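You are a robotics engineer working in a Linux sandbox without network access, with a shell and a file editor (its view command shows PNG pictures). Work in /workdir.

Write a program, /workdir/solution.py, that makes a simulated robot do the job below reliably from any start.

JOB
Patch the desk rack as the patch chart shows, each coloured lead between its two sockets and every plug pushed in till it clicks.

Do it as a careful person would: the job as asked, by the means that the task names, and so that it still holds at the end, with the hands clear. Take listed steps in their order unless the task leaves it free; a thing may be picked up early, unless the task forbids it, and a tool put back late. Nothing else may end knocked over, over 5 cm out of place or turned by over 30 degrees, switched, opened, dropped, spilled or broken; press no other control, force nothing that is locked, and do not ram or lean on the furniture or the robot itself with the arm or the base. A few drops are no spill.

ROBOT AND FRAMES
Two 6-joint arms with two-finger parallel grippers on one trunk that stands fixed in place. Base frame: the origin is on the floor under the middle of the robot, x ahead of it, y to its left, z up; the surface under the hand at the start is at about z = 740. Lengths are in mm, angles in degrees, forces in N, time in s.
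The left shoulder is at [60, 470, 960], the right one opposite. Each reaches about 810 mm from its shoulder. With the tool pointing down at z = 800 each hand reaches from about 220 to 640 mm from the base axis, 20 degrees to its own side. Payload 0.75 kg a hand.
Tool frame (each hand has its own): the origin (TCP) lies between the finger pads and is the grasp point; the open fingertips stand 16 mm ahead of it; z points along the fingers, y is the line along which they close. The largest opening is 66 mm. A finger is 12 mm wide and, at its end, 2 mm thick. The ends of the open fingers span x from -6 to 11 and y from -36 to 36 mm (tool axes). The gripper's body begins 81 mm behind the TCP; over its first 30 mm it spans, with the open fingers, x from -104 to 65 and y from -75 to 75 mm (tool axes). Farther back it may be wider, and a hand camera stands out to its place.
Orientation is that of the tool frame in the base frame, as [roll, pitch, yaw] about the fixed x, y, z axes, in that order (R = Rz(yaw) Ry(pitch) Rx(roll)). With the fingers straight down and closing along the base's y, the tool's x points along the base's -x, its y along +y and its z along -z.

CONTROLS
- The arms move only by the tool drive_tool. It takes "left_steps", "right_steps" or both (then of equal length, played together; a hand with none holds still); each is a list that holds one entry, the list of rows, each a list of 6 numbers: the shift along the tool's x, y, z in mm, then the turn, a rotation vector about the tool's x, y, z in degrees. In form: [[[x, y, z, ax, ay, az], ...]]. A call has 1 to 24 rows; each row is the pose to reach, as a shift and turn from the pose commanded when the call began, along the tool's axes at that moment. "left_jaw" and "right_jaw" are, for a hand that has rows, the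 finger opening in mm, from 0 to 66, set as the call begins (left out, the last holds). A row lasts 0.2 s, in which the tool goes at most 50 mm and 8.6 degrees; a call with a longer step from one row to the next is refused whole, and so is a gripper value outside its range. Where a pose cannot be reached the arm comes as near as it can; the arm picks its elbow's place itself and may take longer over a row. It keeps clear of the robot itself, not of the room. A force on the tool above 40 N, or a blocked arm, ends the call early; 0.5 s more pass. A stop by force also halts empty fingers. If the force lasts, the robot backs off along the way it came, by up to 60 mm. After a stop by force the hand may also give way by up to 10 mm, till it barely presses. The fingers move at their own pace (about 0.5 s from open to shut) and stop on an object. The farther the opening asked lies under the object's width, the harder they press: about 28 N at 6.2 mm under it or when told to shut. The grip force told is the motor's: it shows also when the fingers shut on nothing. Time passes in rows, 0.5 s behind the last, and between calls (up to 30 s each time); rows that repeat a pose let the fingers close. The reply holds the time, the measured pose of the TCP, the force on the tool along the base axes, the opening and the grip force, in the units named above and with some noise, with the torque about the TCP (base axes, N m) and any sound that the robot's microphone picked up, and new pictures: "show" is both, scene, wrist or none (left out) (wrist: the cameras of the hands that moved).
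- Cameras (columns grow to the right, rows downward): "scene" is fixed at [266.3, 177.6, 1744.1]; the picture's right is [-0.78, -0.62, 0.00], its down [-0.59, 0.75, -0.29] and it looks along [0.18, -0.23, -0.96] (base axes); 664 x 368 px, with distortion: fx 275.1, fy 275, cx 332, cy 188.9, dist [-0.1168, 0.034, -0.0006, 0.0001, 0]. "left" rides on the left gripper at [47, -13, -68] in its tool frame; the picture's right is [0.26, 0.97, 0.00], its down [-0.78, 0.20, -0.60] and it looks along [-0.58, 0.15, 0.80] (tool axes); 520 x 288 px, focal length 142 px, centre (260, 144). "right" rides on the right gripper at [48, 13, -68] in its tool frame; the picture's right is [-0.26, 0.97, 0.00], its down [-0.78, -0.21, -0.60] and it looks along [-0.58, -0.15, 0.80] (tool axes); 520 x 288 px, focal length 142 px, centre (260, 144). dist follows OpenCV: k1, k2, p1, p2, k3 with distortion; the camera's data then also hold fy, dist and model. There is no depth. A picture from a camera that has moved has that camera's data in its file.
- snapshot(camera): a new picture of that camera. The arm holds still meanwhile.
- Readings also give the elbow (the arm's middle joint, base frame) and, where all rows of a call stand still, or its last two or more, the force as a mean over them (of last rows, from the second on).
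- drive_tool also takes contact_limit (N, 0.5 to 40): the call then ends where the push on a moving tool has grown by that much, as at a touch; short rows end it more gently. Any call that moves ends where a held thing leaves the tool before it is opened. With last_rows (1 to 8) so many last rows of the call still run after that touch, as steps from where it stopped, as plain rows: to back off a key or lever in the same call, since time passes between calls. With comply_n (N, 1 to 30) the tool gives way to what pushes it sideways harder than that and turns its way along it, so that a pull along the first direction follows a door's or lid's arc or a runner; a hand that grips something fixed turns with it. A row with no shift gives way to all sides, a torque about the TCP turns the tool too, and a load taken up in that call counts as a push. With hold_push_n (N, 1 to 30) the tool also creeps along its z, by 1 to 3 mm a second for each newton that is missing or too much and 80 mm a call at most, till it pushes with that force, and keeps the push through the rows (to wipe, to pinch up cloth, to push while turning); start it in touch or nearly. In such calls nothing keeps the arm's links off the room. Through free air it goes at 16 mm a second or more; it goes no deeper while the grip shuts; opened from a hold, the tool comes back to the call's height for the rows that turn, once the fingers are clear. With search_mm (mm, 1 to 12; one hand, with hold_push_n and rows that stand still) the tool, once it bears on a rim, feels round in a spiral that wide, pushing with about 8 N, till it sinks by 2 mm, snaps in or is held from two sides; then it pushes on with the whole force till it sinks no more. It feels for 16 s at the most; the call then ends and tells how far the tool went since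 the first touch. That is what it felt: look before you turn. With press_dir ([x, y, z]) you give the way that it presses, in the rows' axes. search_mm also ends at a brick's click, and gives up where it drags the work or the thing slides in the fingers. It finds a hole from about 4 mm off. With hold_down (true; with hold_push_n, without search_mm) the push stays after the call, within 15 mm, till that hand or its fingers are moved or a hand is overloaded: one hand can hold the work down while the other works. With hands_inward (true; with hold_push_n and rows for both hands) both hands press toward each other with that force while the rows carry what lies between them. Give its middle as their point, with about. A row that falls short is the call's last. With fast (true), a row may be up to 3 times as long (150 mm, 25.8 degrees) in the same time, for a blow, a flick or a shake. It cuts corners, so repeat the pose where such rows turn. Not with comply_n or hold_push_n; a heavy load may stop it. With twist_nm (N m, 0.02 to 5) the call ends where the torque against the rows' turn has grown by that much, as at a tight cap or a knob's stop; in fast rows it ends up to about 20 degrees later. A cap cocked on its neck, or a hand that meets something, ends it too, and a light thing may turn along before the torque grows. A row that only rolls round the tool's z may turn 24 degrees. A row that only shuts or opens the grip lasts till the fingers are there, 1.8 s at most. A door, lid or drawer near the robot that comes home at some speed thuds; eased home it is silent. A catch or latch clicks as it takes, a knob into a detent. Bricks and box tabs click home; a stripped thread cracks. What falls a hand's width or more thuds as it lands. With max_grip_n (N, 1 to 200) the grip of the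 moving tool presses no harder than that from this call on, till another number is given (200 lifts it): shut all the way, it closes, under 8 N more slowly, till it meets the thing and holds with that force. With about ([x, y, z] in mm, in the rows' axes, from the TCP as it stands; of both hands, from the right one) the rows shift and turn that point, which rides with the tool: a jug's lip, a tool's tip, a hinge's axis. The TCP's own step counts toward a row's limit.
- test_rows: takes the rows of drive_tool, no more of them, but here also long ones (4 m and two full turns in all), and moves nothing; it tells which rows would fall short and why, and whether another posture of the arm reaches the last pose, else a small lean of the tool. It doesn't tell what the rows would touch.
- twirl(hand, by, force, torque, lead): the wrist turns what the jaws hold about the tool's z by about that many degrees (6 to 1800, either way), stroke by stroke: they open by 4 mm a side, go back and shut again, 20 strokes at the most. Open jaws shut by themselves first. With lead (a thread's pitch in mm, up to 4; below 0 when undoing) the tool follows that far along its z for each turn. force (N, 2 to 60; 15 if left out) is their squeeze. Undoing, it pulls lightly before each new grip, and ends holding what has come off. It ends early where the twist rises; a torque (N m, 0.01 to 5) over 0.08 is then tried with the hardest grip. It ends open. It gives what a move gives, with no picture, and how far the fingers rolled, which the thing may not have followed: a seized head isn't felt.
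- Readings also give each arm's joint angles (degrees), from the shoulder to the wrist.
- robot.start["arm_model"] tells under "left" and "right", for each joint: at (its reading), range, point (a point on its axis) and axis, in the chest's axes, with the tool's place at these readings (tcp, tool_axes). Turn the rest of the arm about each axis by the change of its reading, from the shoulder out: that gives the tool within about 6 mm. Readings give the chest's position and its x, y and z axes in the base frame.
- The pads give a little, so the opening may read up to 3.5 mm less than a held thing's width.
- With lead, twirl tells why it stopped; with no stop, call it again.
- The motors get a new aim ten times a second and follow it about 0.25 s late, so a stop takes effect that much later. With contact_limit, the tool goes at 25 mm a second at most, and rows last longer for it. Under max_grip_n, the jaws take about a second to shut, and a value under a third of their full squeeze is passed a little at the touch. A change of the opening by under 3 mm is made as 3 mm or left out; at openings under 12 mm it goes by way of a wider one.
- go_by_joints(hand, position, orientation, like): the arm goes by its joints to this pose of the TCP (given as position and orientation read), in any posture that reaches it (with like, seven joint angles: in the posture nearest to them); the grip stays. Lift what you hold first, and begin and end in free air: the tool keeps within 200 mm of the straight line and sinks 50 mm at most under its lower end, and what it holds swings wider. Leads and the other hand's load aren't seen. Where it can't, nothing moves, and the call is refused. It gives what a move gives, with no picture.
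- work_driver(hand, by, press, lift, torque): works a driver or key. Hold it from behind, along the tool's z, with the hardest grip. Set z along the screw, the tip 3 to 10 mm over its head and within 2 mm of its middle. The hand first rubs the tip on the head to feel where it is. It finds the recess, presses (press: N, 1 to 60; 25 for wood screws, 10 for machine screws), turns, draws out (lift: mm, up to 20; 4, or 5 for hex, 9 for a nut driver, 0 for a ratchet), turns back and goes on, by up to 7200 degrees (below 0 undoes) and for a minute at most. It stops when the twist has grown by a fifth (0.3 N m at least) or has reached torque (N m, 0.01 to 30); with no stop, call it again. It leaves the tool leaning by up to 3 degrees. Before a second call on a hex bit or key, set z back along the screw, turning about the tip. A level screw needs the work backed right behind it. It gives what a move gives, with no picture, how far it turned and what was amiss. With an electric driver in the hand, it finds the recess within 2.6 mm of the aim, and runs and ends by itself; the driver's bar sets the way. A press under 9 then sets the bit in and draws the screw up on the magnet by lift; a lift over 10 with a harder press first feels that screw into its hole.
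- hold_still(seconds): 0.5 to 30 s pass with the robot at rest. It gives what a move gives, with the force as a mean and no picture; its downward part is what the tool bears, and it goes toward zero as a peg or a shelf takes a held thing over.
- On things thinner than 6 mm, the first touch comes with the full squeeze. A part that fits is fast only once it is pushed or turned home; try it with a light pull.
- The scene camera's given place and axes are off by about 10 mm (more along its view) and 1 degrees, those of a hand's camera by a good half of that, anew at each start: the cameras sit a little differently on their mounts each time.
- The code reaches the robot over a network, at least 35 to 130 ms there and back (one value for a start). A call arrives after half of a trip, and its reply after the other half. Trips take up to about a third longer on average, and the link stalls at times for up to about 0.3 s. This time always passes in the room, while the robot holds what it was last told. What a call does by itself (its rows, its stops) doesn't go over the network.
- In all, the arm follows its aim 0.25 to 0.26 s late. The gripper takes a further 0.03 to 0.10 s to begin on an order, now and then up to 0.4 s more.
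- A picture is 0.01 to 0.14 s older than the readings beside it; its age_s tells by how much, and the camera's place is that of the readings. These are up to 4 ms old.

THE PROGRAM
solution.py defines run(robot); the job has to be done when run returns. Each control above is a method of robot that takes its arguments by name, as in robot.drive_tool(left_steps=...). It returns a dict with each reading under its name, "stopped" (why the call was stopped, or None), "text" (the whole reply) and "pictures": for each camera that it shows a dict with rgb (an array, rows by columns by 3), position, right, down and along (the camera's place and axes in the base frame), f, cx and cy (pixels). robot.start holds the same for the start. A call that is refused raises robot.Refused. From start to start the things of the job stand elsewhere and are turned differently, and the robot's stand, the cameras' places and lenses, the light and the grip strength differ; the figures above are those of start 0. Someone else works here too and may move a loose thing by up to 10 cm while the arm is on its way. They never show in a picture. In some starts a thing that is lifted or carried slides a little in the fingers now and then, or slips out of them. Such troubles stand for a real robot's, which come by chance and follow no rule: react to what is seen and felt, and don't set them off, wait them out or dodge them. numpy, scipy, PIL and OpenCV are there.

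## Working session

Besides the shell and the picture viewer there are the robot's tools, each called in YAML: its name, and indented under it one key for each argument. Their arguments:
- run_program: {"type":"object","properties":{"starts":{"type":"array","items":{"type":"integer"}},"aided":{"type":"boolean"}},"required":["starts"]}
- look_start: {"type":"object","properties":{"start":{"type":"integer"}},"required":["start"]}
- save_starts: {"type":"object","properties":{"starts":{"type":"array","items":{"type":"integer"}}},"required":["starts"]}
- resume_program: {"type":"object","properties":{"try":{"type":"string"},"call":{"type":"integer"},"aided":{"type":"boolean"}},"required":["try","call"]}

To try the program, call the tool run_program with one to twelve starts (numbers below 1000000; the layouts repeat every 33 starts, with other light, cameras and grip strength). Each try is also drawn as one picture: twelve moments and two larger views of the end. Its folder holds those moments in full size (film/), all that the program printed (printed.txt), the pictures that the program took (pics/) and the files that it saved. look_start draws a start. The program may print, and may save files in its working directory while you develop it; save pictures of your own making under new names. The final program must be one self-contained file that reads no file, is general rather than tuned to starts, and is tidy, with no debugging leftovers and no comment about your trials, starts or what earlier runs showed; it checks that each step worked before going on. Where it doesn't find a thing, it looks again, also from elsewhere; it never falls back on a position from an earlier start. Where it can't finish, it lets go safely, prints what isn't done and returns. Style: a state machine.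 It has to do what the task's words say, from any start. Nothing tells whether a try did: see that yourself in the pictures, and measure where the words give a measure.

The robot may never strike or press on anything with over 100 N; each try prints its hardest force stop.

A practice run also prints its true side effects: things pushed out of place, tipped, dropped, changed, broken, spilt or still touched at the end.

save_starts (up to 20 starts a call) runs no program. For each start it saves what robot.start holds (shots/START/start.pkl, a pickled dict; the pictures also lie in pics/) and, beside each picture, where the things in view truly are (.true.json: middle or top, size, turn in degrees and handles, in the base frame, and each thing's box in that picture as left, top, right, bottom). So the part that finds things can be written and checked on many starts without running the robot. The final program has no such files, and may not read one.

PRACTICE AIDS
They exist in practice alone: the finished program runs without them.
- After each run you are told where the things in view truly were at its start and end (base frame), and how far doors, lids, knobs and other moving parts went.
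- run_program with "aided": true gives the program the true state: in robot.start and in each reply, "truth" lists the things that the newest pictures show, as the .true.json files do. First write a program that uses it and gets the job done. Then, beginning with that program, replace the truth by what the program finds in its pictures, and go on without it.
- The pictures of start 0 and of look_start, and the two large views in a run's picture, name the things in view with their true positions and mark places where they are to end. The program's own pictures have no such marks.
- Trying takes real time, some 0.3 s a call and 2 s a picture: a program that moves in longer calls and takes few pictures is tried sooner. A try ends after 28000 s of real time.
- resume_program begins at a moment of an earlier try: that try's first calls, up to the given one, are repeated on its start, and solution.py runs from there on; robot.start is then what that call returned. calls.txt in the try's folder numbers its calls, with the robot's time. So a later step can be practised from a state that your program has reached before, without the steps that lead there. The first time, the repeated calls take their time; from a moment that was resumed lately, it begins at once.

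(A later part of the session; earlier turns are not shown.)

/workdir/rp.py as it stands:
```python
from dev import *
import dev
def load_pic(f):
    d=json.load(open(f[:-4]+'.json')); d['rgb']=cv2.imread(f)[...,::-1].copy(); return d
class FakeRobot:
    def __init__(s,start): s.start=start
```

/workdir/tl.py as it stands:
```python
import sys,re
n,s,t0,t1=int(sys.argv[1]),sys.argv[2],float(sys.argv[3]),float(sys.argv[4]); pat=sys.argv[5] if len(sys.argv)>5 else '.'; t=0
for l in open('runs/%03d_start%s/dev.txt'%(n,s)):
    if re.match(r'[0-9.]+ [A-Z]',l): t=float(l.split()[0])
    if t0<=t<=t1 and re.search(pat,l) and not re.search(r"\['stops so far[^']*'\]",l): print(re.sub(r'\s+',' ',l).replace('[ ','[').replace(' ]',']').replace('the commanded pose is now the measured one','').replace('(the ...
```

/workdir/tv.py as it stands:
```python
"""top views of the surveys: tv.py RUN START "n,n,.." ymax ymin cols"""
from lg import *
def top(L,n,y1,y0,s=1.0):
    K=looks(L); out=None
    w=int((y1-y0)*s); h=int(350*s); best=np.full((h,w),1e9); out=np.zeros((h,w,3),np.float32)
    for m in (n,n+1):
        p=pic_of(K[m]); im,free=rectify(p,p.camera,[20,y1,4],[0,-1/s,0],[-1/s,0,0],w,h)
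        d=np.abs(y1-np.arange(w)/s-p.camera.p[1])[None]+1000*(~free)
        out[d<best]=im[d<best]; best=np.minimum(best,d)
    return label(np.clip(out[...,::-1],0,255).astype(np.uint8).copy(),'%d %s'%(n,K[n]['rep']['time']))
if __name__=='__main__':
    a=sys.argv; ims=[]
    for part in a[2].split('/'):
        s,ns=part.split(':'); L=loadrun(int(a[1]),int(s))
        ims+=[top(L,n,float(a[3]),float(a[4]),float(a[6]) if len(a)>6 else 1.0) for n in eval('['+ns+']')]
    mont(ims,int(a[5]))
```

run_program:
  starts: [15,27,30,1,4,8,13,24,6,22]
  aided: true

```text
start 15: the program ran to its end; ended at 1121 s after 410 calls; force stops 0; side effects: none; picture: runs/018_start15/film.png
truly, at the start (base frame, mm): red patch lead middle [263.0, -37.0, 745.0]; red patch plug middle [378.0, 12.0, 747.0], turned -79.0 degrees; red patch plug middle [390.0, -37.0, 747.0], turned -79.0 degrees; yellow patch lead middle [310.0, 138.0, 744.0]; yellow patch plug middle [415.0, 209.0, 747.0], turned -68.0 degrees; yellow patch plug middle [435.0, 161.0, 747.0], turned -68.0 degrees; blue patch lead middle [296.0, -298.0, 744.0]; blue patch plug middle [420.0, -273.0, 747.0], turned -90.0 degrees; blue patch plug middle [420.0, -325.0, 747.0], turned -90.0 degrees; white patch lead middle [265.0, -108.0, 745.0]; white patch plug middle [391.0, -114.0, 747.0], turned -104.0 degrees; white patch plug middle [378.0, -165.0, 747.0], turned -105.0 degrees; green patch lead middle [304.0, -404.0, 744.0]; green patch plug middle [431.0, -399.0, 747.0], turned -100.0 degrees; green patch plug middle [422.0, -451.0, 747.0], turned -100.0 degrees
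truly, at the end (base frame, mm): red patch lead middle [373.0, 175.0, 762.0]; red patch plug middle [487.0, 134.0, 774.0], turned -90.0 degrees; red patch plug middle [487.0, 200.0, 774.0], turned -90.0 degrees; yellow patch lead middle [364.0, 29.0, 761.0]; yellow patch plug middle [487.0, 66.0, 774.0], turned -90.0 degrees; yellow patch plug middle [487.0, -10.0, 774.0], turned -90.0 degrees; blue patch lead middle [382.0, -177.0, 769.0]; blue patch plug middle [487.0, -285.0, 774.0], turned -91.0 degrees; blue patch plug middle [487.0, -61.0, 774.0], turned -88.0 degrees; white patch lead middle [379.0, -232.0, 766.0]; white patch plug middle [487.0, -111.0, 774.0], turned -88.0 degrees; white patch plug middle [487.0, -354.0, 774.0], turned -91.0 degrees; green patch lead middle [387.0, -292.0, 765.0]; green patch plug middle [487.0, -419.0, 774.0], turned -92.0 degrees; green patch plug middle [487.0, -161.0, 774.0], turned -88.0 degrees
All leads are patched.

start 27: the program ran to its end; ended at 1024 s after 368 calls; force stops 0; side effects: none; picture: runs/018_start27/film.png
truly, at the start (base frame, mm): red patch lead middle [330.0, 65.0, 744.0]; red patch plug middle [441.0, 124.0, 747.0], turned -74.0 degrees; red patch plug middle [456.0, 74.0, 747.0], turned -73.0 degrees; yellow patch lead middle [318.0, 259.0, 744.0]; yellow patch plug middle [427.0, 322.0, 747.0], turned -72.0 degrees; yellow patch plug middle [443.0, 273.0, 747.0], turned -72.0 degrees; blue patch lead middle [299.0, -111.0, 745.0]; blue patch plug middle [424.0, -103.0, 747.0], turned -98.0 degrees; blue patch plug middle [420.0, -152.0, 747.0], turned -98.0 degrees; white patch lead middle [318.0, -26.0, 747.0]; white patch plug middle [433.0, 21.0, 747.0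], turned -80.0 degrees; white patch plug middle [446.0, -28.0, 747.0], turned -79.0 degrees; green patch lead middle [357.0, -287.0, 744.0]; green patch plug middle [483.0, -296.0, 747.0], turned -106.0 degrees; green patch plug middle [469.0, -346.0, 747.0], turned -106.0 degrees
truly, at the end (base frame, mm): red patch lead middle [413.0, 263.0, 760.0]; red patch plug middle [537.0, 300.0, 774.0], turned -90.0 degrees; red patch plug middle [537.0, 234.0, 774.0], turned -90.0 degrees; yellow patch lead middle [423.0, 127.0, 764.0]; yellow patch plug middle [537.0, 90.0, 774.0], turned -90.0 degrees; yellow patch plug middle [537.0, 166.0, 774.0], turned -89.0 degrees; blue patch lead middle [426.0, -73.0, 762.0]; blue patch plug middle [537.0, 39.0, 774.0], turned -88.0 degrees; blue patch plug middle [537.0, -185.0, 774.0], turned -92.0 degrees; white patch lead middle [428.0, -129.0, 764.0]; white patch plug middle [536.0, -11.0, 774.0], turned -88.0 degrees; white patch plug middle [536.0, -253.0, 774.0], turned -92.0 degrees; green patch lead middle [433.0, -189.0, 765.0]; green patch plug middle [537.0, -61.0, 774.0], turned -88.0 degrees; green patch plug middle [537.0, -319.0, 774.0], turned -92.0 degrees
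All leads are patched.

start 30: the program ran to its end; ended at 1016 s after 386 calls; force stops 0; side effects: none; picture: runs/018_start30/film.png
truly, at the start (base frame, mm): red patch lead middle [293.0, 41.0, 745.0]; red patch plug middle [383.0, 131.0, 747.0], turned -57.0 degrees; red patch plug middle [409.0, 87.0, 747.0], turned -56.0 degrees; yellow patch lead middle [252.0, 230.0, 744.0]; yellow patch plug middle [376.0, 252.0, 747.0], turned -92.0 degrees; yellow patch plug middle [374.0, 200.0, 747.0], turned -92.0 degrees; blue patch lead middle [281.0, -147.0, 744.0]; blue patch plug middle [398.0, -99.0, 747.0], turned -80.0 degrees; blue patch plug middle [407.0, -150.0, 747.0], turned -79.0 degrees; white patch lead middle [319.0, -1.0, 745.0]; white patch plug middle [441.0, 32.0, 747.0], turned -86.0 degrees; white patch plug middle [444.0, -19.0, 747.0], turned -86.0 degrees; green patch lead middle [305.0, -331.0, 744.0]; green patch plug middle [413.0, -266.0, 747.0], turned -71.0 degrees; green patch plug middle [430.0, -315.0, 747.0], turned -71.0 degrees
truly, at the end (base frame, mm): red patch lead middle [372.0, 268.0, 763.0]; red patch plug middle [486.0, 234.0, 774.0], turned -91.0 degrees; red patch plug middle [487.0, 300.0, 774.0], turned -90.0 degrees; yellow patch lead middle [363.0, 128.0, 761.0]; yellow patch plug middle [487.0, 166.0, 774.0], turned -90.0 degrees; yellow patch plug middle [486.0, 90.0, 774.0], turned -90.0 degrees; blue patch lead middle [376.0, -75.0, 763.0]; blue patch plug middle [487.0, 39.0, 774.0], turned -88.0 degrees; blue patch plug middle [487.0, -185.0, 773.0], turned -91.0 degrees; white patch lead middle [380.0, -129.0, 764.0]; white patch plug middle [487.0, -11.0, 774.0],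 turned -89.0 degrees; white patch plug middle [487.0, -254.0, 774.0], turned -90.0 degrees; green patch lead middle [388.0, -189.0, 766.0]; green patch plug middle [487.0, -319.0, 774.0], turned -91.0 degrees; green patch plug middle [487.0, -61.0, 774.0], turned -89.0 degrees
All leads are patched.

start 1: the program ran to its end; ended at 1101 s after 382 calls; force stops 0; side effects: none; picture: runs/018_start1/film.png
truly, at the start (base frame, mm): red patch lead middle [296.0, 206.0, 745.0]; red patch plug middle [419.0, 211.0, 747.0], turned -98.0 degrees; red patch plug middle [417.0, 164.0, 747.0], turned -99.0 degrees; yellow patch lead middle [335.0, 286.0, 745.0]; yellow patch plug middle [457.0, 319.0, 747.0], turned -86.0 degrees; yellow patch plug middle [461.0, 269.0, 747.0], turned -87.0 degrees; blue patch lead middle [345.0, -96.0, 744.0]; blue patch plug middle [459.0, -41.0, 747.0], turned -77.0 degrees; blue patch plug middle [471.0, -92.0, 747.0], turned -76.0 degrees; white patch lead middle [360.0, 78.0, 744.0]; white patch plug middle [481.0, 115.0, 747.0], turned -85.0 degrees; white patch plug middle [485.0, 63.0, 747.0], turned -85.0 degrees; green patch lead middle [350.0, -302.0, 744.0]; green patch plug middle [452.0, -227.0, 747.0], turned -65.0 degrees; green patch plug middle [474.0, -274.0, 747.0], turned -65.0 degrees
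truly, at the end (base frame, mm): red patch lead middle [422.0, 317.0, 764.0]; red patch plug middle [537.0, 284.0, 774.0], turned -90.0 degrees; red patch plug middle [537.0, 350.0, 774.0], turned -90.0 degrees; yellow patch lead middle [414.0, 178.0, 762.0]; yellow patch plug middle [537.0, 216.0, 774.0], turned -90.0 degrees; yellow patch plug middle [537.0, 140.0, 774.0], turned -90.0 degrees; blue patch lead middle [435.0, -23.0, 768.0]; blue patch plug middle [537.0, -135.0, 774.0], turned -91.0 degrees; blue patch plug middle [537.0, 89.0, 774.0], turned -88.0 degrees; white patch lead middle [429.0, -80.0, 762.0]; white patch plug middle [537.0, 39.0, 774.0], turned -88.0 degrees; white patch plug middle [537.0, -203.0, 774.0], turned -91.0 degrees; green patch lead middle [439.0, -138.0, 766.0]; green patch plug middle [537.0, -269.0, 774.0], turned -91.0 degrees; green patch plug middle [537.0, -11.0, 774.0], turned -88.0 degrees
All leads are patched.

start 4: the program ran to its end; ended at 963 s after 367 calls; force stops 0; side effects: none; picture: runs/018_start4/film.png
truly, at the start (base frame, mm): red patch lead middle [316.0, 148.0, 746.0]; red patch plug middle [438.0, 170.0, 747.0], turned -92.0 degrees; red patch plug middle [441.0, 114.0, 747.0], turned -94.0 degrees; yellow patch lead middle [337.0, 240.0, 745.0]; yellow patch plug middle [450.0, 295.0, 747.0], turned -76.0 degrees; yellow patch plug middle [460.0, 257.0, 747.0], turned -71.0 degrees; blue patch lead middle [324.0, -90.0, 744.0]; blue patch plug middle [449.0, -110.0, 747.0], turned -111.0 degrees; blue patch plug middle [431.0, -158.0, 747.0], turned -111.0 degrees; white patch lead middle [322.0, 24.0, 744.0]; white patch plug middle [442.0, 64.0, 747.0],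 turned -84.0 degrees; white patch plug middle [448.0, 12.0, 747.0], turned -83.0 degrees; green patch lead middle [264.0, -271.0, 743.0]; green patch plug middle [389.0, -255.0, 747.0], turned -94.0 degrees; green patch plug middle [385.0, -306.0, 747.0], turned -94.0 degrees
truly, at the end (base frame, mm): red patch lead middle [413.0, 267.0, 763.0]; red patch plug middle [537.0, 300.0, 774.0], turned -90.0 degrees; red patch plug middle [536.0, 234.0, 774.0], turned -91.0 degrees; yellow patch lead middle [414.0, 128.0, 762.0]; yellow patch plug middle [537.0, 166.0, 774.0], turned -90.0 degrees; yellow patch plug middle [537.0, 90.0, 774.0], turned -90.0 degrees; blue patch lead middle [426.0, -75.0, 762.0]; blue patch plug middle [537.0, 39.0, 774.0], turned -88.0 degrees; blue patch plug middle [537.0, -185.0, 774.0], turned -91.0 degrees; white patch lead middle [429.0, -129.0, 761.0]; white patch plug middle [537.0, -11.0, 774.0], turned -89.0 degrees; white patch plug middle [537.0, -253.0, 774.0], turned -91.0 degrees; green patch lead middle [433.0, -190.0, 766.0]; green patch plug middle [537.0, -61.0, 774.0], turned -88.0 degrees; green patch plug middle [537.0, -319.0, 774.0], turned -92.0 degrees
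All leads are patched.

start 8: the program ran to its end; ended at 1089 s after 394 calls; force stops 0; side effects: none; picture: runs/018_start8/film.png
truly, at the start (base frame, mm): red patch lead middle [335.0, 197.0, 745.0]; red patch plug middle [459.0, 213.0, 747.0], turned -94.0 degrees; red patch plug middle [458.0, 162.0, 747.0], turned -94.0 degrees; yellow patch lead middle [297.0, 282.0, 746.0]; yellow patch plug middle [412.0, 337.0, 747.0], turned -75.0 degrees; yellow patch plug middle [422.0, 288.0, 747.0], turned -76.0 degrees; blue patch lead middle [359.0, -47.0, 745.0]; blue patch plug middle [484.0, -39.0, 747.0], turned -98.0 degrees; blue patch plug middle [479.0, -86.0, 747.0], turned -96.0 degrees; white patch lead middle [347.0, 48.0, 744.0]; white patch plug middle [464.0, 106.0, 747.0], turned -75.0 degrees; white patch plug middle [468.0, 55.0, 747.0], turned -73.0 degrees; green patch lead middle [318.0, -174.0, 744.0]; green patch plug middle [444.0, -169.0, 747.0], turned -99.0 degrees; green patch plug middle [436.0, -220.0, 747.0], turned -99.0 degrees
truly, at the end (base frame, mm): red patch lead middle [413.0, 317.0, 761.0]; red patch plug middle [536.0, 350.0, 774.0], turned -90.0 degrees; red patch plug middle [536.0, 284.0, 774.0], turned -90.0 degrees; yellow patch lead middle [424.0, 168.0, 762.0]; yellow patch plug middle [537.0, 140.0, 774.0], turned -91.0 degrees; yellow patch plug middle [537.0, 216.0, 774.0], turned -89.0 degrees; blue patch lead middle [426.0, -23.0, 762.0]; blue patch plug middle [537.0, 89.0, 774.0], turned -89.0 degrees; blue patch plug middle [537.0, -135.0, 774.0], turned -92.0 degrees; white patch lead middle [429.0, -82.0, 766.0]; white patch plug middle [537.0, 39.0, 774.0], turned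 -88.0 degrees; white patch plug middle [537.0, -203.0, 774.0], turned -91.0 degrees; green patch lead middle [438.0, -139.0, 766.0]; green patch plug middle [537.0, -269.0, 774.0], turned -92.0 degrees; green patch plug middle [537.0, -11.0, 774.0], turned -88.0 degrees
All leads are patched.

start 13: the program ran to its end; ended at 1308 s after 502 calls; force stops 3, the hardest at 40 N; side effects: none; picture: runs/018_start13/film.png
truly, at the start (base frame, mm): red patch lead middle [296.0, 143.0, 744.0]; red patch plug middle [422.0, 159.0, 747.0], turned -94.0 degrees; red patch plug middle [418.0, 108.0, 747.0], turned -94.0 degrees; yellow patch lead middle [326.0, 323.0, 744.0]; yellow patch plug middle [452.0, 326.0, 747.0], turned -100.0 degrees; yellow patch plug middle [443.0, 275.0, 747.0], turned -100.0 degrees; blue patch lead middle [307.0, -138.0, 746.0]; blue patch plug middle [432.0, -113.0, 747.0], turned -91.0 degrees; blue patch plug middle [429.0, -167.0, 747.0], turned -91.0 degrees; white patch lead middle [359.0, 17.0, 744.0]; white patch plug middle [477.0, 61.0, 747.0], turned -82.0 degrees; white patch plug middle [485.0, 9.0, 747.0], turned -82.0 degrees; green patch lead middle [313.0, -234.0, 745.0]; green patch plug middle [437.0, -254.0, 747.0], turned -110.0 degrees; green patch plug middle [420.0, -302.0, 747.0], turned -110.0 degrees
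truly, at the end (base frame, mm): red patch lead middle [414.0, 267.0, 761.0]; red patch plug middle [537.0, 300.0, 774.0], turned -90.0 degrees; red patch plug middle [537.0, 234.0, 774.0], turned -90.0 degrees; yellow patch lead middle [425.0, 118.0, 761.0]; yellow patch plug middle [537.0, 90.0, 774.0], turned -91.0 degrees; yellow patch plug middle [537.0, 166.0, 774.0], turned -89.0 degrees; blue patch lead middle [448.0, -51.0, 764.0]; blue patch plug middle [537.0, 40.0, 773.0], turned -89.0 degrees; blue patch plug middle [537.0, -186.0, 773.0], turned -90.0 degrees; white patch lead middle [429.0, -137.0, 762.0]; white patch plug middle [537.0, -11.0, 774.0], turned -89.0 degrees; white patch plug middle [537.0, -254.0, 774.0], turned -91.0 degrees; green patch lead middle [433.0, -189.0, 764.0]; green patch plug middle [537.0, -61.0, 774.0], turned -88.0 degrees; green patch plug middle [537.0, -319.0, 774.0], turned -92.0 degrees
All leads are patched.

start 24: the program ran to its end; ended at 924 s after 355 calls; force stops 0; side effects: none; picture: runs/018_start24/film.png
truly, at the start (base frame, mm): red patch lead middle [359.0, 245.0, 748.0]; red patch plug middle [487.0, 247.0, 747.0], turned -101.0 degrees; red patch plug middle [477.0, 196.0, 747.0], turned -101.0 degrees; yellow patch lead middle [250.0, 301.0, 742.0]; yellow patch plug middle [369.0, 341.0, 747.0], turned -83.0 degrees; yellow patch plug middle [376.0, 290.0, 747.0], turned -83.0 degrees; blue patch lead middle [339.0, -77.0, 744.0]; blue patch plug middle [462.0, -46.0, 747.0], turned -88.0 degrees; blue patch plug middle [464.0, -98.0, 747.0], turned -87.0 degrees; white patch lead middle [336.0, 86.0, 744.0]; white patch plug middle [458.0, 121.0, 747.0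], turned -86.0 degrees; white patch plug middle [461.0, 69.0, 747.0], turned -86.0 degrees; green patch lead middle [330.0, -312.0, 744.0]; green patch plug middle [428.0, -232.0, 747.0], turned -63.0 degrees; green patch plug middle [452.0, -278.0, 747.0], turned -63.0 degrees
truly, at the end (base frame, mm): red patch lead middle [412.0, 316.0, 769.0]; red patch plug middle [537.0, 350.0, 774.0], turned -90.0 degrees; red patch plug middle [537.0, 284.0, 774.0], turned -90.0 degrees; yellow patch lead middle [424.0, 170.0, 762.0]; yellow patch plug middle [537.0, 141.0, 774.0], turned -91.0 degrees; yellow patch plug middle [537.0, 215.0, 774.0], turned -89.0 degrees; blue patch lead middle [425.0, -25.0, 761.0]; blue patch plug middle [536.0, 89.0, 774.0], turned -88.0 degrees; blue patch plug middle [537.0, -135.0, 774.0], turned -91.0 degrees; white patch lead middle [429.0, -80.0, 762.0]; white patch plug middle [537.0, 39.0, 774.0], turned -88.0 degrees; white patch plug middle [537.0, -204.0, 774.0], turned -91.0 degrees; green patch lead middle [439.0, -138.0, 766.0]; green patch plug middle [537.0, -269.0, 774.0], turned -91.0 degrees; green patch plug middle [537.0, -11.0, 774.0], turned -88.0 degrees
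All leads are patched.

start 6: the program ran to its end; ended at 967 s after 377 calls; force stops 0; side effects: none; picture: runs/018_start6/film.png
truly, at the start (base frame, mm): red patch lead middle [290.0, 161.0, 745.0]; red patch plug middle [410.0, 120.0, 747.0], turned -120.0 degrees; red patch plug middle [387.0, 83.0, 747.0], turned -118.0 degrees; yellow patch lead middle [310.0, 220.0, 745.0]; yellow patch plug middle [402.0, 304.0, 747.0], turned -61.0 degrees; yellow patch plug middle [431.0, 260.0, 747.0], turned -59.0 degrees; blue patch lead middle [292.0, -141.0, 744.0]; blue patch plug middle [418.0, -129.0, 747.0], turned -96.0 degrees; blue patch plug middle [412.0, -180.0, 747.0], turned -96.0 degrees; white patch lead middle [312.0, 10.0, 744.0]; white patch plug middle [438.0, 15.0, 747.0], turned -100.0 degrees; white patch plug middle [429.0, -36.0, 747.0], turned -100.0 degrees; green patch lead middle [366.0, -257.0, 744.0]; green patch plug middle [492.0, -245.0, 747.0], turned -97.0 degrees; green patch plug middle [486.0, -296.0, 747.0], turned -96.0 degrees
truly, at the end (base frame, mm): red patch lead middle [413.0, 266.0, 762.0]; red patch plug middle [537.0, 300.0, 774.0], turned -90.0 degrees; red patch plug middle [537.0, 234.0, 774.0], turned -90.0 degrees; yellow patch lead middle [424.0, 123.0, 763.0]; yellow patch plug middle [537.0, 91.0, 774.0], turned -91.0 degrees; yellow patch plug middle [537.0, 166.0, 774.0], turned -90.0 degrees; blue patch lead middle [425.0, -74.0, 764.0]; blue patch plug middle [537.0, 39.0, 774.0], turned -88.0 degrees; blue patch plug middle [537.0, -185.0, 774.0], turned -91.0 degrees; white patch lead middle [429.0, -130.0, 765.0]; white patch plug middle [537.0, -11.0, 774.0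], turned -88.0 degrees; white patch plug middle [537.0, -254.0, 774.0], turned -91.0 degrees; green patch lead middle [433.0, -190.0, 766.0]; green patch plug middle [537.0, -61.0, 774.0], turned -88.0 degrees; green patch plug middle [537.0, -319.0, 774.0], turned -92.0 degrees
All leads are patched.

start 22: the program ran to its end; ended at 1029 s after 391 calls; force stops 0; side effects: none; picture: runs/018_start22/film.png
truly, at the start (base frame, mm): red patch lead middle [322.0, 151.0, 744.0]; red patch plug middle [448.0, 148.0, 747.0], turned -104.0 degrees; red patch plug middle [436.0, 97.0, 747.0], turned -103.0 degrees; yellow patch lead middle [279.0, 310.0, 743.0]; yellow patch plug middle [399.0, 271.0, 747.0], turned -120.0 degrees; yellow patch plug middle [374.0, 226.0, 747.0], turned -120.0 degrees; blue patch lead middle [304.0, -172.0, 745.0]; blue patch plug middle [423.0, -131.0, 747.0], turned -83.0 degrees; blue patch plug middle [431.0, -181.0, 747.0], turned -83.0 degrees; white patch lead middle [320.0, -48.0, 744.0]; white patch plug middle [445.0, -28.0, 747.0], turned -93.0 degrees; white patch plug middle [443.0, -80.0, 747.0], turned -93.0 degrees; green patch lead middle [300.0, -243.0, 745.0]; green patch plug middle [421.0, -280.0, 747.0], turned -119.0 degrees; green patch plug middle [396.0, -326.0, 747.0], turned -119.0 degrees
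truly, at the end (base frame, mm): red patch lead middle [414.0, 267.0, 762.0]; red patch plug middle [537.0, 300.0, 774.0], turned -90.0 degrees; red patch plug middle [537.0, 234.0, 774.0], turned -90.0 degrees; yellow patch lead middle [425.0, 117.0, 762.0]; yellow patch plug middle [537.0, 90.0, 774.0], turned -90.0 degrees; yellow patch plug middle [537.0, 166.0, 774.0], turned -89.0 degrees; blue patch lead middle [426.0, -77.0, 763.0]; blue patch plug middle [537.0, 39.0, 774.0], turned -88.0 degrees; blue patch plug middle [537.0, -185.0, 773.0], turned -91.0 degrees; white patch lead middle [429.0, -129.0, 765.0]; white patch plug middle [537.0, -11.0, 774.0], turned -88.0 degrees; white patch plug middle [537.0, -254.0, 774.0], turned -91.0 degrees; green patch lead middle [438.0, -189.0, 766.0]; green patch plug middle [537.0, -319.0, 774.0], turned -91.0 degrees; green patch plug middle [537.0, -61.0, 774.0], turned -88.0 degrees
All leads are patched.
```

```bash
cd /workdir; python od.py 18; for s in 15 27 30 1 4 8 13 24 6 22; do echo -n "$s: "; grep -m1 "plan \[" runs/018_start$s/dev.txt | cut -c1-30 | tr '\n' ' '; grep "plan \[" runs/018_start$s/dev.txt | sed 's/.*\[\(.*\)\].*/\1/' | uniq | tr '\n' '|'; tail -1 runs/018_start$s/dev.txt; done
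```

```text
start1 t1095 All leads are patched.
     b-135~-231 w22~-55 b-96>9 w69>6 r127~67 y223~117 r73~31 r173~80 y271>3 r80>2 r72/-42>1 y105>4 b-241>5 g-320~-432 g-283>11 w-73>10 g-427>7
start4 t957 All leads are patched.
     w21~-54 y262~145 w67>6 b-143>9 b-98!in@406~-98 b-96>5 y297~255 r180>1 y256>3 r139/-51>2 y116>4 g-294>11 w-63~-105 g-209/35>7 w-105>10
start6 t962 All leads are patched.
     y307~365 r164/-38>1 y363~415 y226~366 r115/-73>2 y364>3 y347/51>4 w-23~-55 w24>6 b-168>9 b-96>5 w-65~-105 g-285>11 g-238>7 w-101>10
start8 t1083 All leads are patched.
     y294~352 r183~301 y349~404 r299>1 y250~365 r140/-49>2 w62~155 w22~105 g-207>11 b-74>5 b-104/-42>9 w104~-72 w146/33>6 y363>3 y343/44>4 w-81>10 D:g-294 g-419>7
start13 t1303 All leads are patched.
     w18~-55 w67>6 b-157>9 b-93>5 y338~432 y293~366 r168>1 r142/-58>2 g-288/-60>11 w-64!slip@672 w-68>10 y366>3 y349/53!slip@827 y344/53>4 D:g-196!slip@896 D:g-170[pop@924] g-199/39!F@973 g-195/38!in@1108~-196 g-204>7!out@1208 w-177>10
start15 t1114 All leads are patched.
     r70~-35 w-54~-117 w-4~-68 r116~45 y265!in@387~265 y263~122 y291>3 r44>2 r58/-51>1 y102>4 b-162>9 b-231>5 g-338~-432 w-68>6 w-119>10 g-295>11 g-429>7
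start22 t1022 All leads are patched.
     g-309~-371 b-184~-288 g-368~-392 g-237~-342 b-287>9 b-93>5 y288~416 y249/-49~366 r161>1 r133/-56>2 w-17>6 w-88>10 g-341>11 g-398>7 y366>3 y347/50>4!home@958
start24 t918 All leads are patched.
     y299~432 y258/-38~366 r211>1 r162/-42>2 w29~-55 w75>6 y368>3 y347/52>4 b-87>5 b-114/-42>9 g-325~-432 g-280>11 w-71>10 g-423>7
start27 t1018 All leads are patched.
     b-139~-199 w-26!slip@210 y328~415 y292~366 r130>1 r132/-54>2 w-24~-122 w23>6 b-194>9 b-77>5 g-283~-255 g-334>11 g-248>7 w-121>10 y366>3 y348/49>4
start30 t1010 All leads are patched.
     r88/34~4 w-26~-70 w51~-19 r133/33~54 y211~121 y257>3 r55>2 r67/-44>1 y106>4 b-143>9 b-100>5 g-310!slip@726 g-312~-365 g-261>11 w-14>6 w-78>10 g-371>7
15:   plan [rw=3] 9.0 r68~-35 w-54 rw=3|rw=2||bw=2|cpu 249.38964731
27:   plan [bw=3] -13.0 b-139~-199 bw=3|bw=2||bg=2 gw=2|bg=2 bw=2 gw=2|cpu 283.23832609100003
30:   plan [rw=3] 18.5 r88~4 w-12~ rw=3|rw=2||bw=2|cpu 233.161229475
1:   plan [ry=3] 3.5 b-135~-231 b ry=3|ry=2||bw=2|cpu 310.783382016
4:   plan [ry=3] -6.4 w20~-54 w72 ry=3|ry=2||bg=2 gw=2|cpu 214.72559887999998
8:   plan [ry=3] -2.2 y292~352 r1 ry=3|ry=2||bw=2||bw=2|cpu 241.127260152
13:   plan [bg=3] -12.3 w16~-55 w6 bg=3|bg=3 bw=2 gw=2|bg=2 bw=2 gw=2|bw=2 gw=2|bg=2 bw=2 gw=2|cpu 228.41116103599998
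24:   plan [] 24.9 y300~432 y251~3 |bw=2|cpu 160.693626239
6:   plan [ry=3] -16.4 y307~365 r ry=3|ry=2||bg=2 gw=2|cpu 197.54572400499998
22:   plan [bg=3] -12.1 g-311~-371 bg=3|bg=2||bw=2|bg=2 bw=2 gw=2|cpu 211.43140658800002
```

View /workdir/runs/018_start13/film.png

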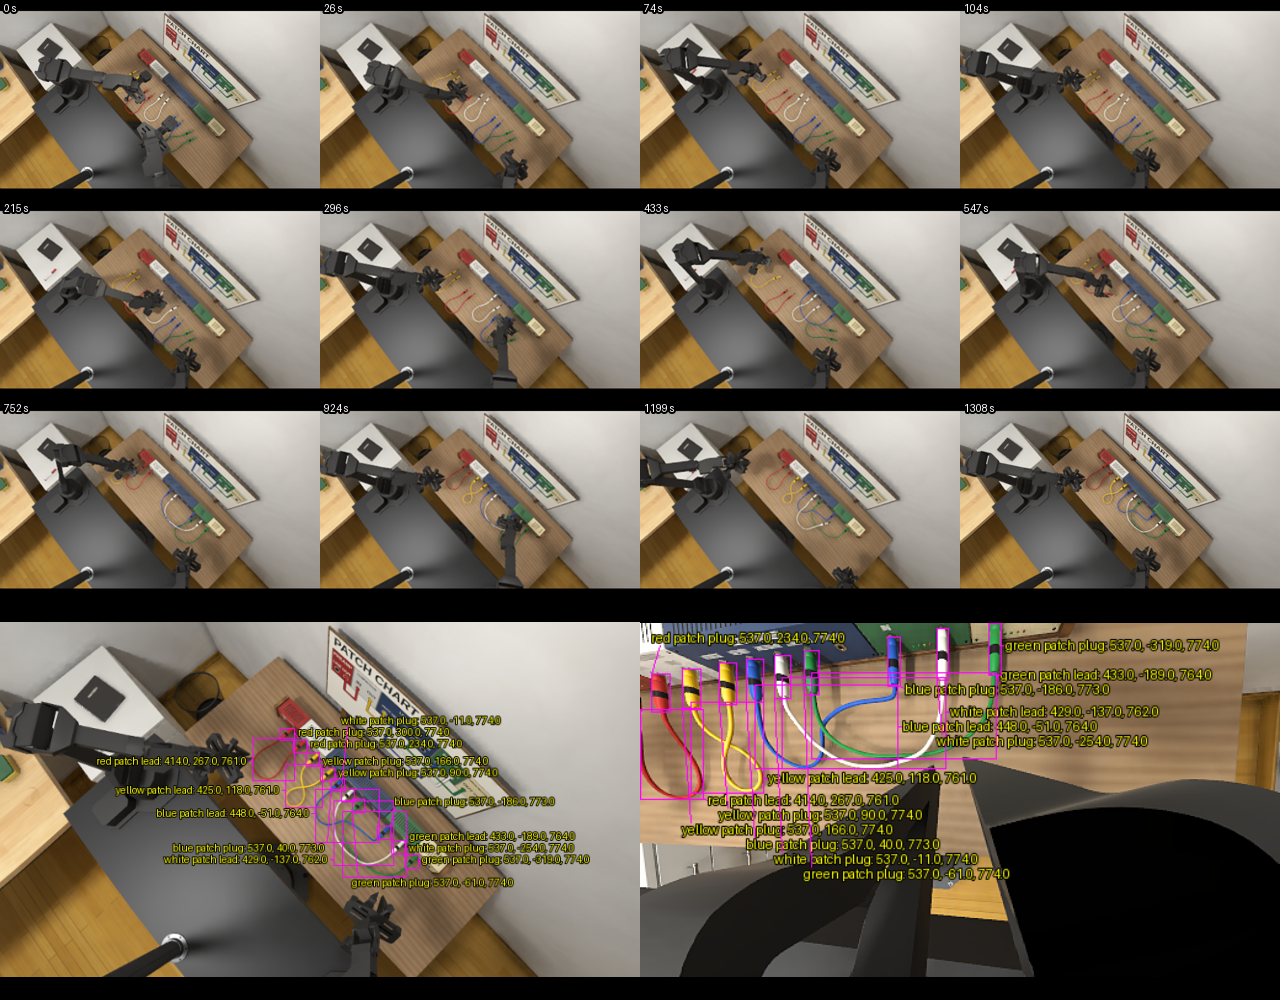

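```bash
cd /workdir && grep -E "loose|plan \[|FAIL|INTERR|APPROACH|DRAG|heard" runs/018_start13/dev.txt | awk 'NR>=1' | grep -v "snap" | cut -c1-170 | sed -n '1,4p;26,75p'
```

```text
  loose [15, 16] r(-94,166,-5) r(-97,116,-3) y(-64,329,-10) y(-74,278,-10) b(-86,-157,-0) b(-83,-103,1) w(-30,23,8) w(-38,75,8) g(-81,-258,-20) g(-97,-305,-18)
  loose [25, 26] r(-94,169,-1) r(-98,113,-6) y(-63,340,-4) y(-73,279,-9) b(-86,-157,-1) b(-83,-102,0) w(-38,76,8) w(-30,24,9) g(-97,-304,-18) g(-81,-258,-22)
  plan [bg=3] -12.3 w16~-55 w68>6 b-156>9 b-102>5 g-286>11 w16~-105 g-238>7 w16>10 y343~432 y288~366 r170>1 r119>2 y288>3 y343>4
105.8 APPROACH right white->6 cost 0.00 obs 0.00 behind 42 spot -55 at [-30.19  24.38] yaw 9
  loose [93, 94] y(-37,445,10) y(-32,365,-1) g(-108,-335,-60) g(-71,-285,-59) w(-13,-73,-10)
  plan [bg=3] -28.6 g-287>11 w-63~-105 g-238>7 w-63>10 y366>3 y435>4
593.9 APPROACH right green->11 cost 0.01 obs 0.00 behind 42 spot None at [-108.27 -335.03] yaw -60
  loose [103, 104] y(-32,363,-3) y(-37,444,9) g(2,-234,-39) w(-13,-72,-10)
  plan [bg=3] -11.4 w-63>10 y366>3 y435>4 g-200>7
653.8 APPROACH right white->10 cost 0.01 obs 0.00 behind 42 spot None at [-13.37 -72.23] yaw -10
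  INTERRUPTED stopped in row 12 (right hand): the held thing left the tool; the commanded pose is now the measured one
  FAIL lift ended early: stopped in row 12 (right hand): the held thing left the tool; the commanded pose is now the measured one
  loose [108, 109] y(-32,365,-1) y(-36,445,10) g(2,-234,-39) w(-8,-79,-9)
  plan [bg=3] -11.4 w-70>10 g-199>7 y366>3 y435>4
684.2 APPROACH right white->10 cost 0.01 obs 0.00 behind 42 spot None at [ -7.74 -78.87] yaw -9
  loose [118, 119] y(-32,364,-1) y(-37,444,9) g(4,-214,-24)
  plan [bg=3 bw=2 gw=2] -6.8 y365>3 y435>4 g-191>7
740.3 APPROACH left yellow->3 cost 0.73 obs 0.00 behind 42 spot None at [-32.5 364.4] yaw -1
  loose [131, 132] y(-84,392,53) g(-99,-172,165)
  plan [bg=3 bw=2 gw=2] -0.3 y348>4 g-187>7
811.6 APPROACH left yellow->4 cost 0.02 obs 0.00 behind 42 spot None at [-84.25 392.25] yaw 53
  INTERRUPTED stopped in row 7 (left hand): the held thing left the tool; the commanded pose is now the measured one
  FAIL lift ended early: stopped in row 7 (left hand): the held thing left the tool; the commanded pose is now the measured one
  loose [136, 137] y(-81,387,53) g(7,-211,-24)
  plan [bg=3 bw=2 gw=2] -1.1 y343>4 g-188>7
838.3 APPROACH left yellow->4 cost 3.15 obs 3.13 behind 42 spot None at [-81.1  387.27] yaw 53
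  loose [146, 147] g(9,-208,-22)
  plan [bg=3 bw=2 gw=2] -10.0 g-187>7
891.0 APPROACH right green->7 cost 7.51 obs 7.50 behind 42 spot None at [   8.62 -208.31] yaw -22
896.0 DRAG right green->7 cost 7.50 obs 7.50 behind 42 spot None at [  -2.85 -210.34] yaw -15
  INTERRUPTED stopped in row 5 (right hand): the held thing left the tool; the commanded pose is now the measured one
  FAIL drag ended early: stopped in row 5 (right hand): the held thing left the tool; the commanded pose is now the measured one
  loose [150, 151] g(-13,-144,29)
  plan [bg=2 bw=2 gw=2] 32.7 g-170>7
919.1 APPROACH right green->7 cost 7.98 obs 7.50 behind 42 spot None at [ -12.63 -144.04] yaw 29
923.6 DRAG right green->7 cost 8.11 obs 7.50 behind 42 spot None at [ -14.07 -140.72] yaw 32
    ! 941.8 ['heard: pop']
  loose [154, 155] g(-87,-162,41)
  plan [bw=2 gw=2] 16.0 g-198>7
951.3 APPROACH right green->7 cost 1.09 obs 0.00 behind 42 spot None at [ -87.4  -162.24] yaw 41
  INTERRUPTED stopped in row 6 (right hand): the force on the tool passed its limit at 40 N (the readings are from after the stop); the commanded pose is now the measured
  FAIL enter ended early: stopped in row 6 (right hand): the force on the tool passed its limit at 40 N (the readings are from after the stop); the commanded pose is now 
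  INTERRUPTED stopped in row 8 (right hand): the force on the tool passed its limit at 40 N (the readings are from after the stop); the commanded pose is now the measured
  FAIL enter ended early: stopped in row 8 (right hand): the force on the tool passed its limit at 40 N (the readings are from after the stop); the commanded pose is now 
  INTERRUPTED stopped in row 8 (right hand): the force on the tool passed its limit at 40 N (the readings are from after the stop); the commanded pose is now the measured
  FAIL enter ended early: stopped in row 8 (right hand): the force on the tool passed its limit at 40 N (the readings are from after the stop); the commanded pose is now 
  loose [169, 170] g(-92,-160,39)
  plan [bw=2 gw=2] 18.1 g-195>7
1045.1 APPROACH right green->7 cost 1.03 obs 0.00 behind 42 spot None at [ -91.72 -160.48] yaw 39
  FAIL it doesn't go in
  loose [185, 186] g(-81,-178,29)
  plan [bw=2 gw=2] 11.0 g-204>7
1132.5 APPROACH right green->7 cost 0.72 obs 0.00 behind 42 spot None at [ -81.18 -177.91] yaw 29
  FAIL it isn't in its socket
```

```bash
cd /workdir && python tv.py 18 "13:25,93,103,146,150,154,169,185" 120 -420 4 0.85
```

```text
(no output)
```

View /workdir/tmp/m.png

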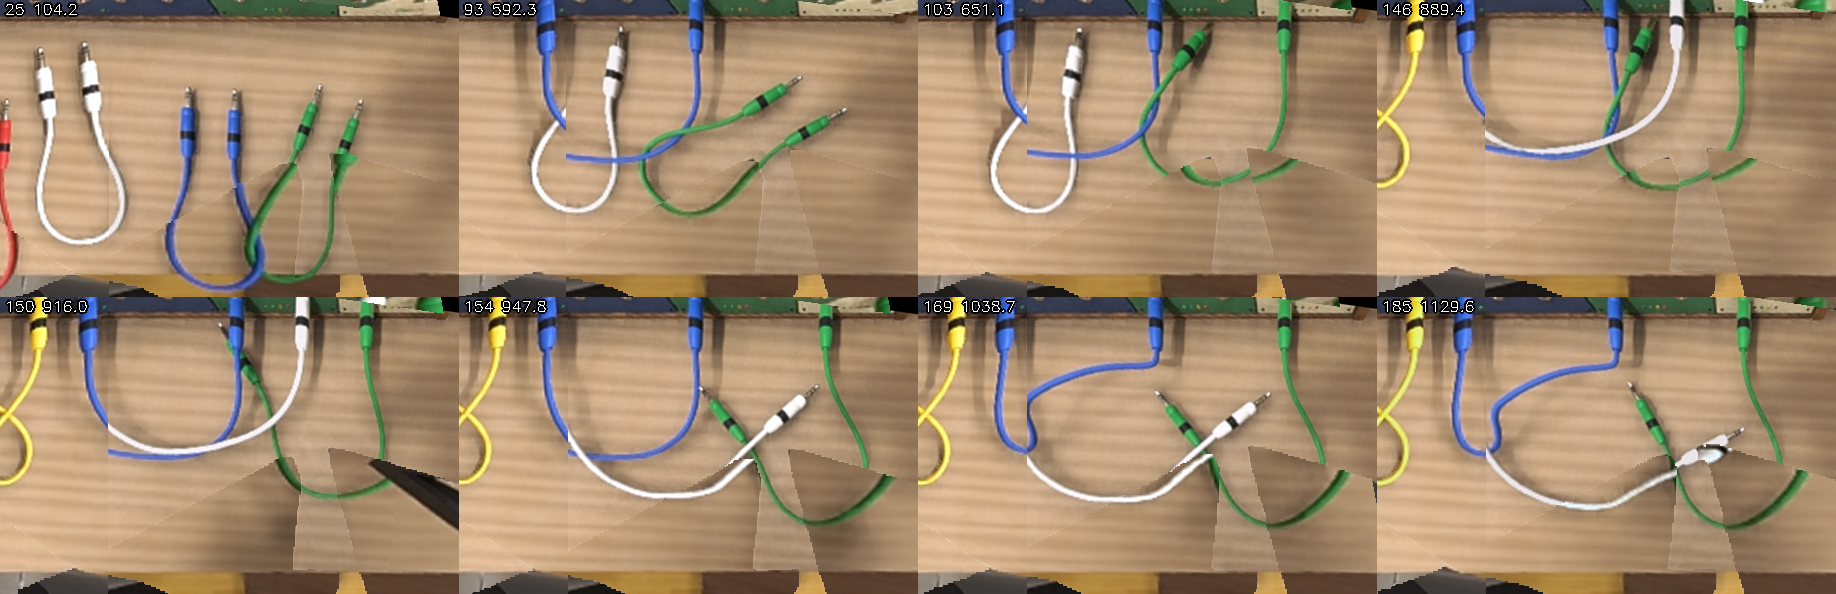

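```bash
cd /workdir && python tl.py 18 13 920 1000 | cut -c1-190 | head -50; python lg.py 18 13 "152,153,159,160,161,162" 3 1.1
```

```text
923.6 DRAG right green->7 cost 8.11 obs 7.50 behind 42 spot None at [-14.07 -140.72] yaw 32 
 cable_grip (array([-110.57, -194.98, 16.34]), np.float64(26.57093333043475)) 
 way_out [-77.94 -45. 0.] 
 ! 941.8 ['heard: pop'] 
941.8 WITHDRAW 
946.3 SURVEY 
 loose [154, 155] g(-87,-162,41) 
 plan [bw=2 gw=2] 16.0 g-198>7 
951.3 APPROACH right green->7 cost 1.09 obs 0.00 behind 42 spot None at [-87.4 -162.24] yaw 41 
 see 156 (13, 0.38) green like 0.93 78 tip [-87.07 -164.3 6.92] ax [39.27 -0.01] inhand [19.67 -5.18 80.2] [1.39 24.2] w 66.0 
956.4 GRASP right green->7 cost 1.04 obs 0.00 behind 42 spot None at [-87.07 -164.3] yaw 39 
 see 157 (0, 0.0) green like 0.95 79 tip [-86.72 -164.61 6.88] ax [39.38 -0.62] inhand [37.83 0.79 42.19] [0.4 24.45] w 24.0 
 see 158 (0, 0.0) green like 0.95 76 tip [-87.17 -164.33 6.58] ax [39.39 -0.82] inhand [39.42 -1.57 29.79] [-0.5 24.91] w 24.0 
965.4 LIFT 
 way_up [-10 8 0] bite 4.6 
 see 159 (9, 0.32) green like 0.96 64 tip [-100.31 -158.2 59.97] ax [38.82 4.04] inhand [39.64 -0.02 29.04] [0.16 23.97] w 12.5 
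968.9 CARRY 
973.0 ENTER 
 see 160 (15, 0.3) green like 0.93 53 tip [-21.53 -57.63 29.62] ax [-0.68 -1.] inhand [39.6 0.05 29.3] [-0.02 24.3] w 12.5 
 see 160 (15, 0.3) green like 0.96 53 tip [-21.53 -57.63 29.6] ax [-0.68 -1.01] inhand [39.6 0.04 29.32] [-0.02 24.32] w 12.5 
 see 161 (18, 0.29) green like 0.96 54 tip [-10.67 -57.47 28.22] ax [-0.26 -0.59] inhand [39.57 0.06 29.37] [0.01 24.43] w 12.5 
 see 162 (25, 0.33) green like 0.96 55 tip [-5.87 -58.36 29.6] ax [-1.05 -0.93] inhand [39.54 0.02 29.46] [-0.03 24.5] w 12.5 
 settle 5.47 [0.95 -4.79 -2.64] q [48.26 53.53 61.48 -24.51 53.21 -117.38] 
 ! 985.1 ['stopped in row 6 (right hand): the force on the tool passed its limit at 40 N ; '] 
 INTERRUPTED stopped in row 6 (right hand): the force on the tool passed its limit at 40 N ;  
 FAIL enter ended early: stopped in row 6 (right hand): the force on the tool passed its limit at 40 N ;  
985.1 RECOVER 
985.1 BACK_OUT tip [1.37 -9.74 -6.62] F [-4.7 -6.2 1.5] roll 0 
989.0 ENTER 
 see 163 (11, 0.31) green like 0.96 52 tip [-21.68 -59.22 18.52] ax [-1.05 -0.61] inhand [39.82 -0.07 28.63] [-0.12 23.41] w 12.5 
 see 163 (11, 0.31) green like 0.96 52 tip [-21.68 -59.21 18.52] ax [-1.04 -0.61] inhand [39.82 -0.08 28.63] [-0.13 23.41] w 12.5 
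 see 164 (16, 0.31) green like 0.96 53 tip [-10.26 -57.31 26.88] ax [-0.36 0.13] inhand [39.82 -0.03 28.6] [-0.08 23.3] w 12.5 
 see 164 (16, 0.31) green like 0.96 53 tip [-10.26 -57.32 26.87] ax [-0.36 0.11] inhand [39.82 -0.02 28.61] [-0.07 23.31] w 12.5 
 see 165 (25, 0.32) green like 0.96 54 tip [-5.13 -56.49 33.53] ax [-0.99 -0.14] inhand [39.83 0. 28.55] [-0.05 23.17] w 12.5 
 settle 5.50 [-0.74 -4.61 -2.99] q [47.98 53.12 62.37 -23.37 52.31 -118.38] 
 ! 1002.3 ['stopped in row 8 (right hand): the force on the tool passed its limit at 40 N ; '] 
 INTERRUPTED stopped in row 8 (right hand): the force on the tool passed its limit at 40 N ;  
 FAIL enter ended early: stopped in row 8 (right hand): the force on the tool passed its limit at 40 N ;  
```

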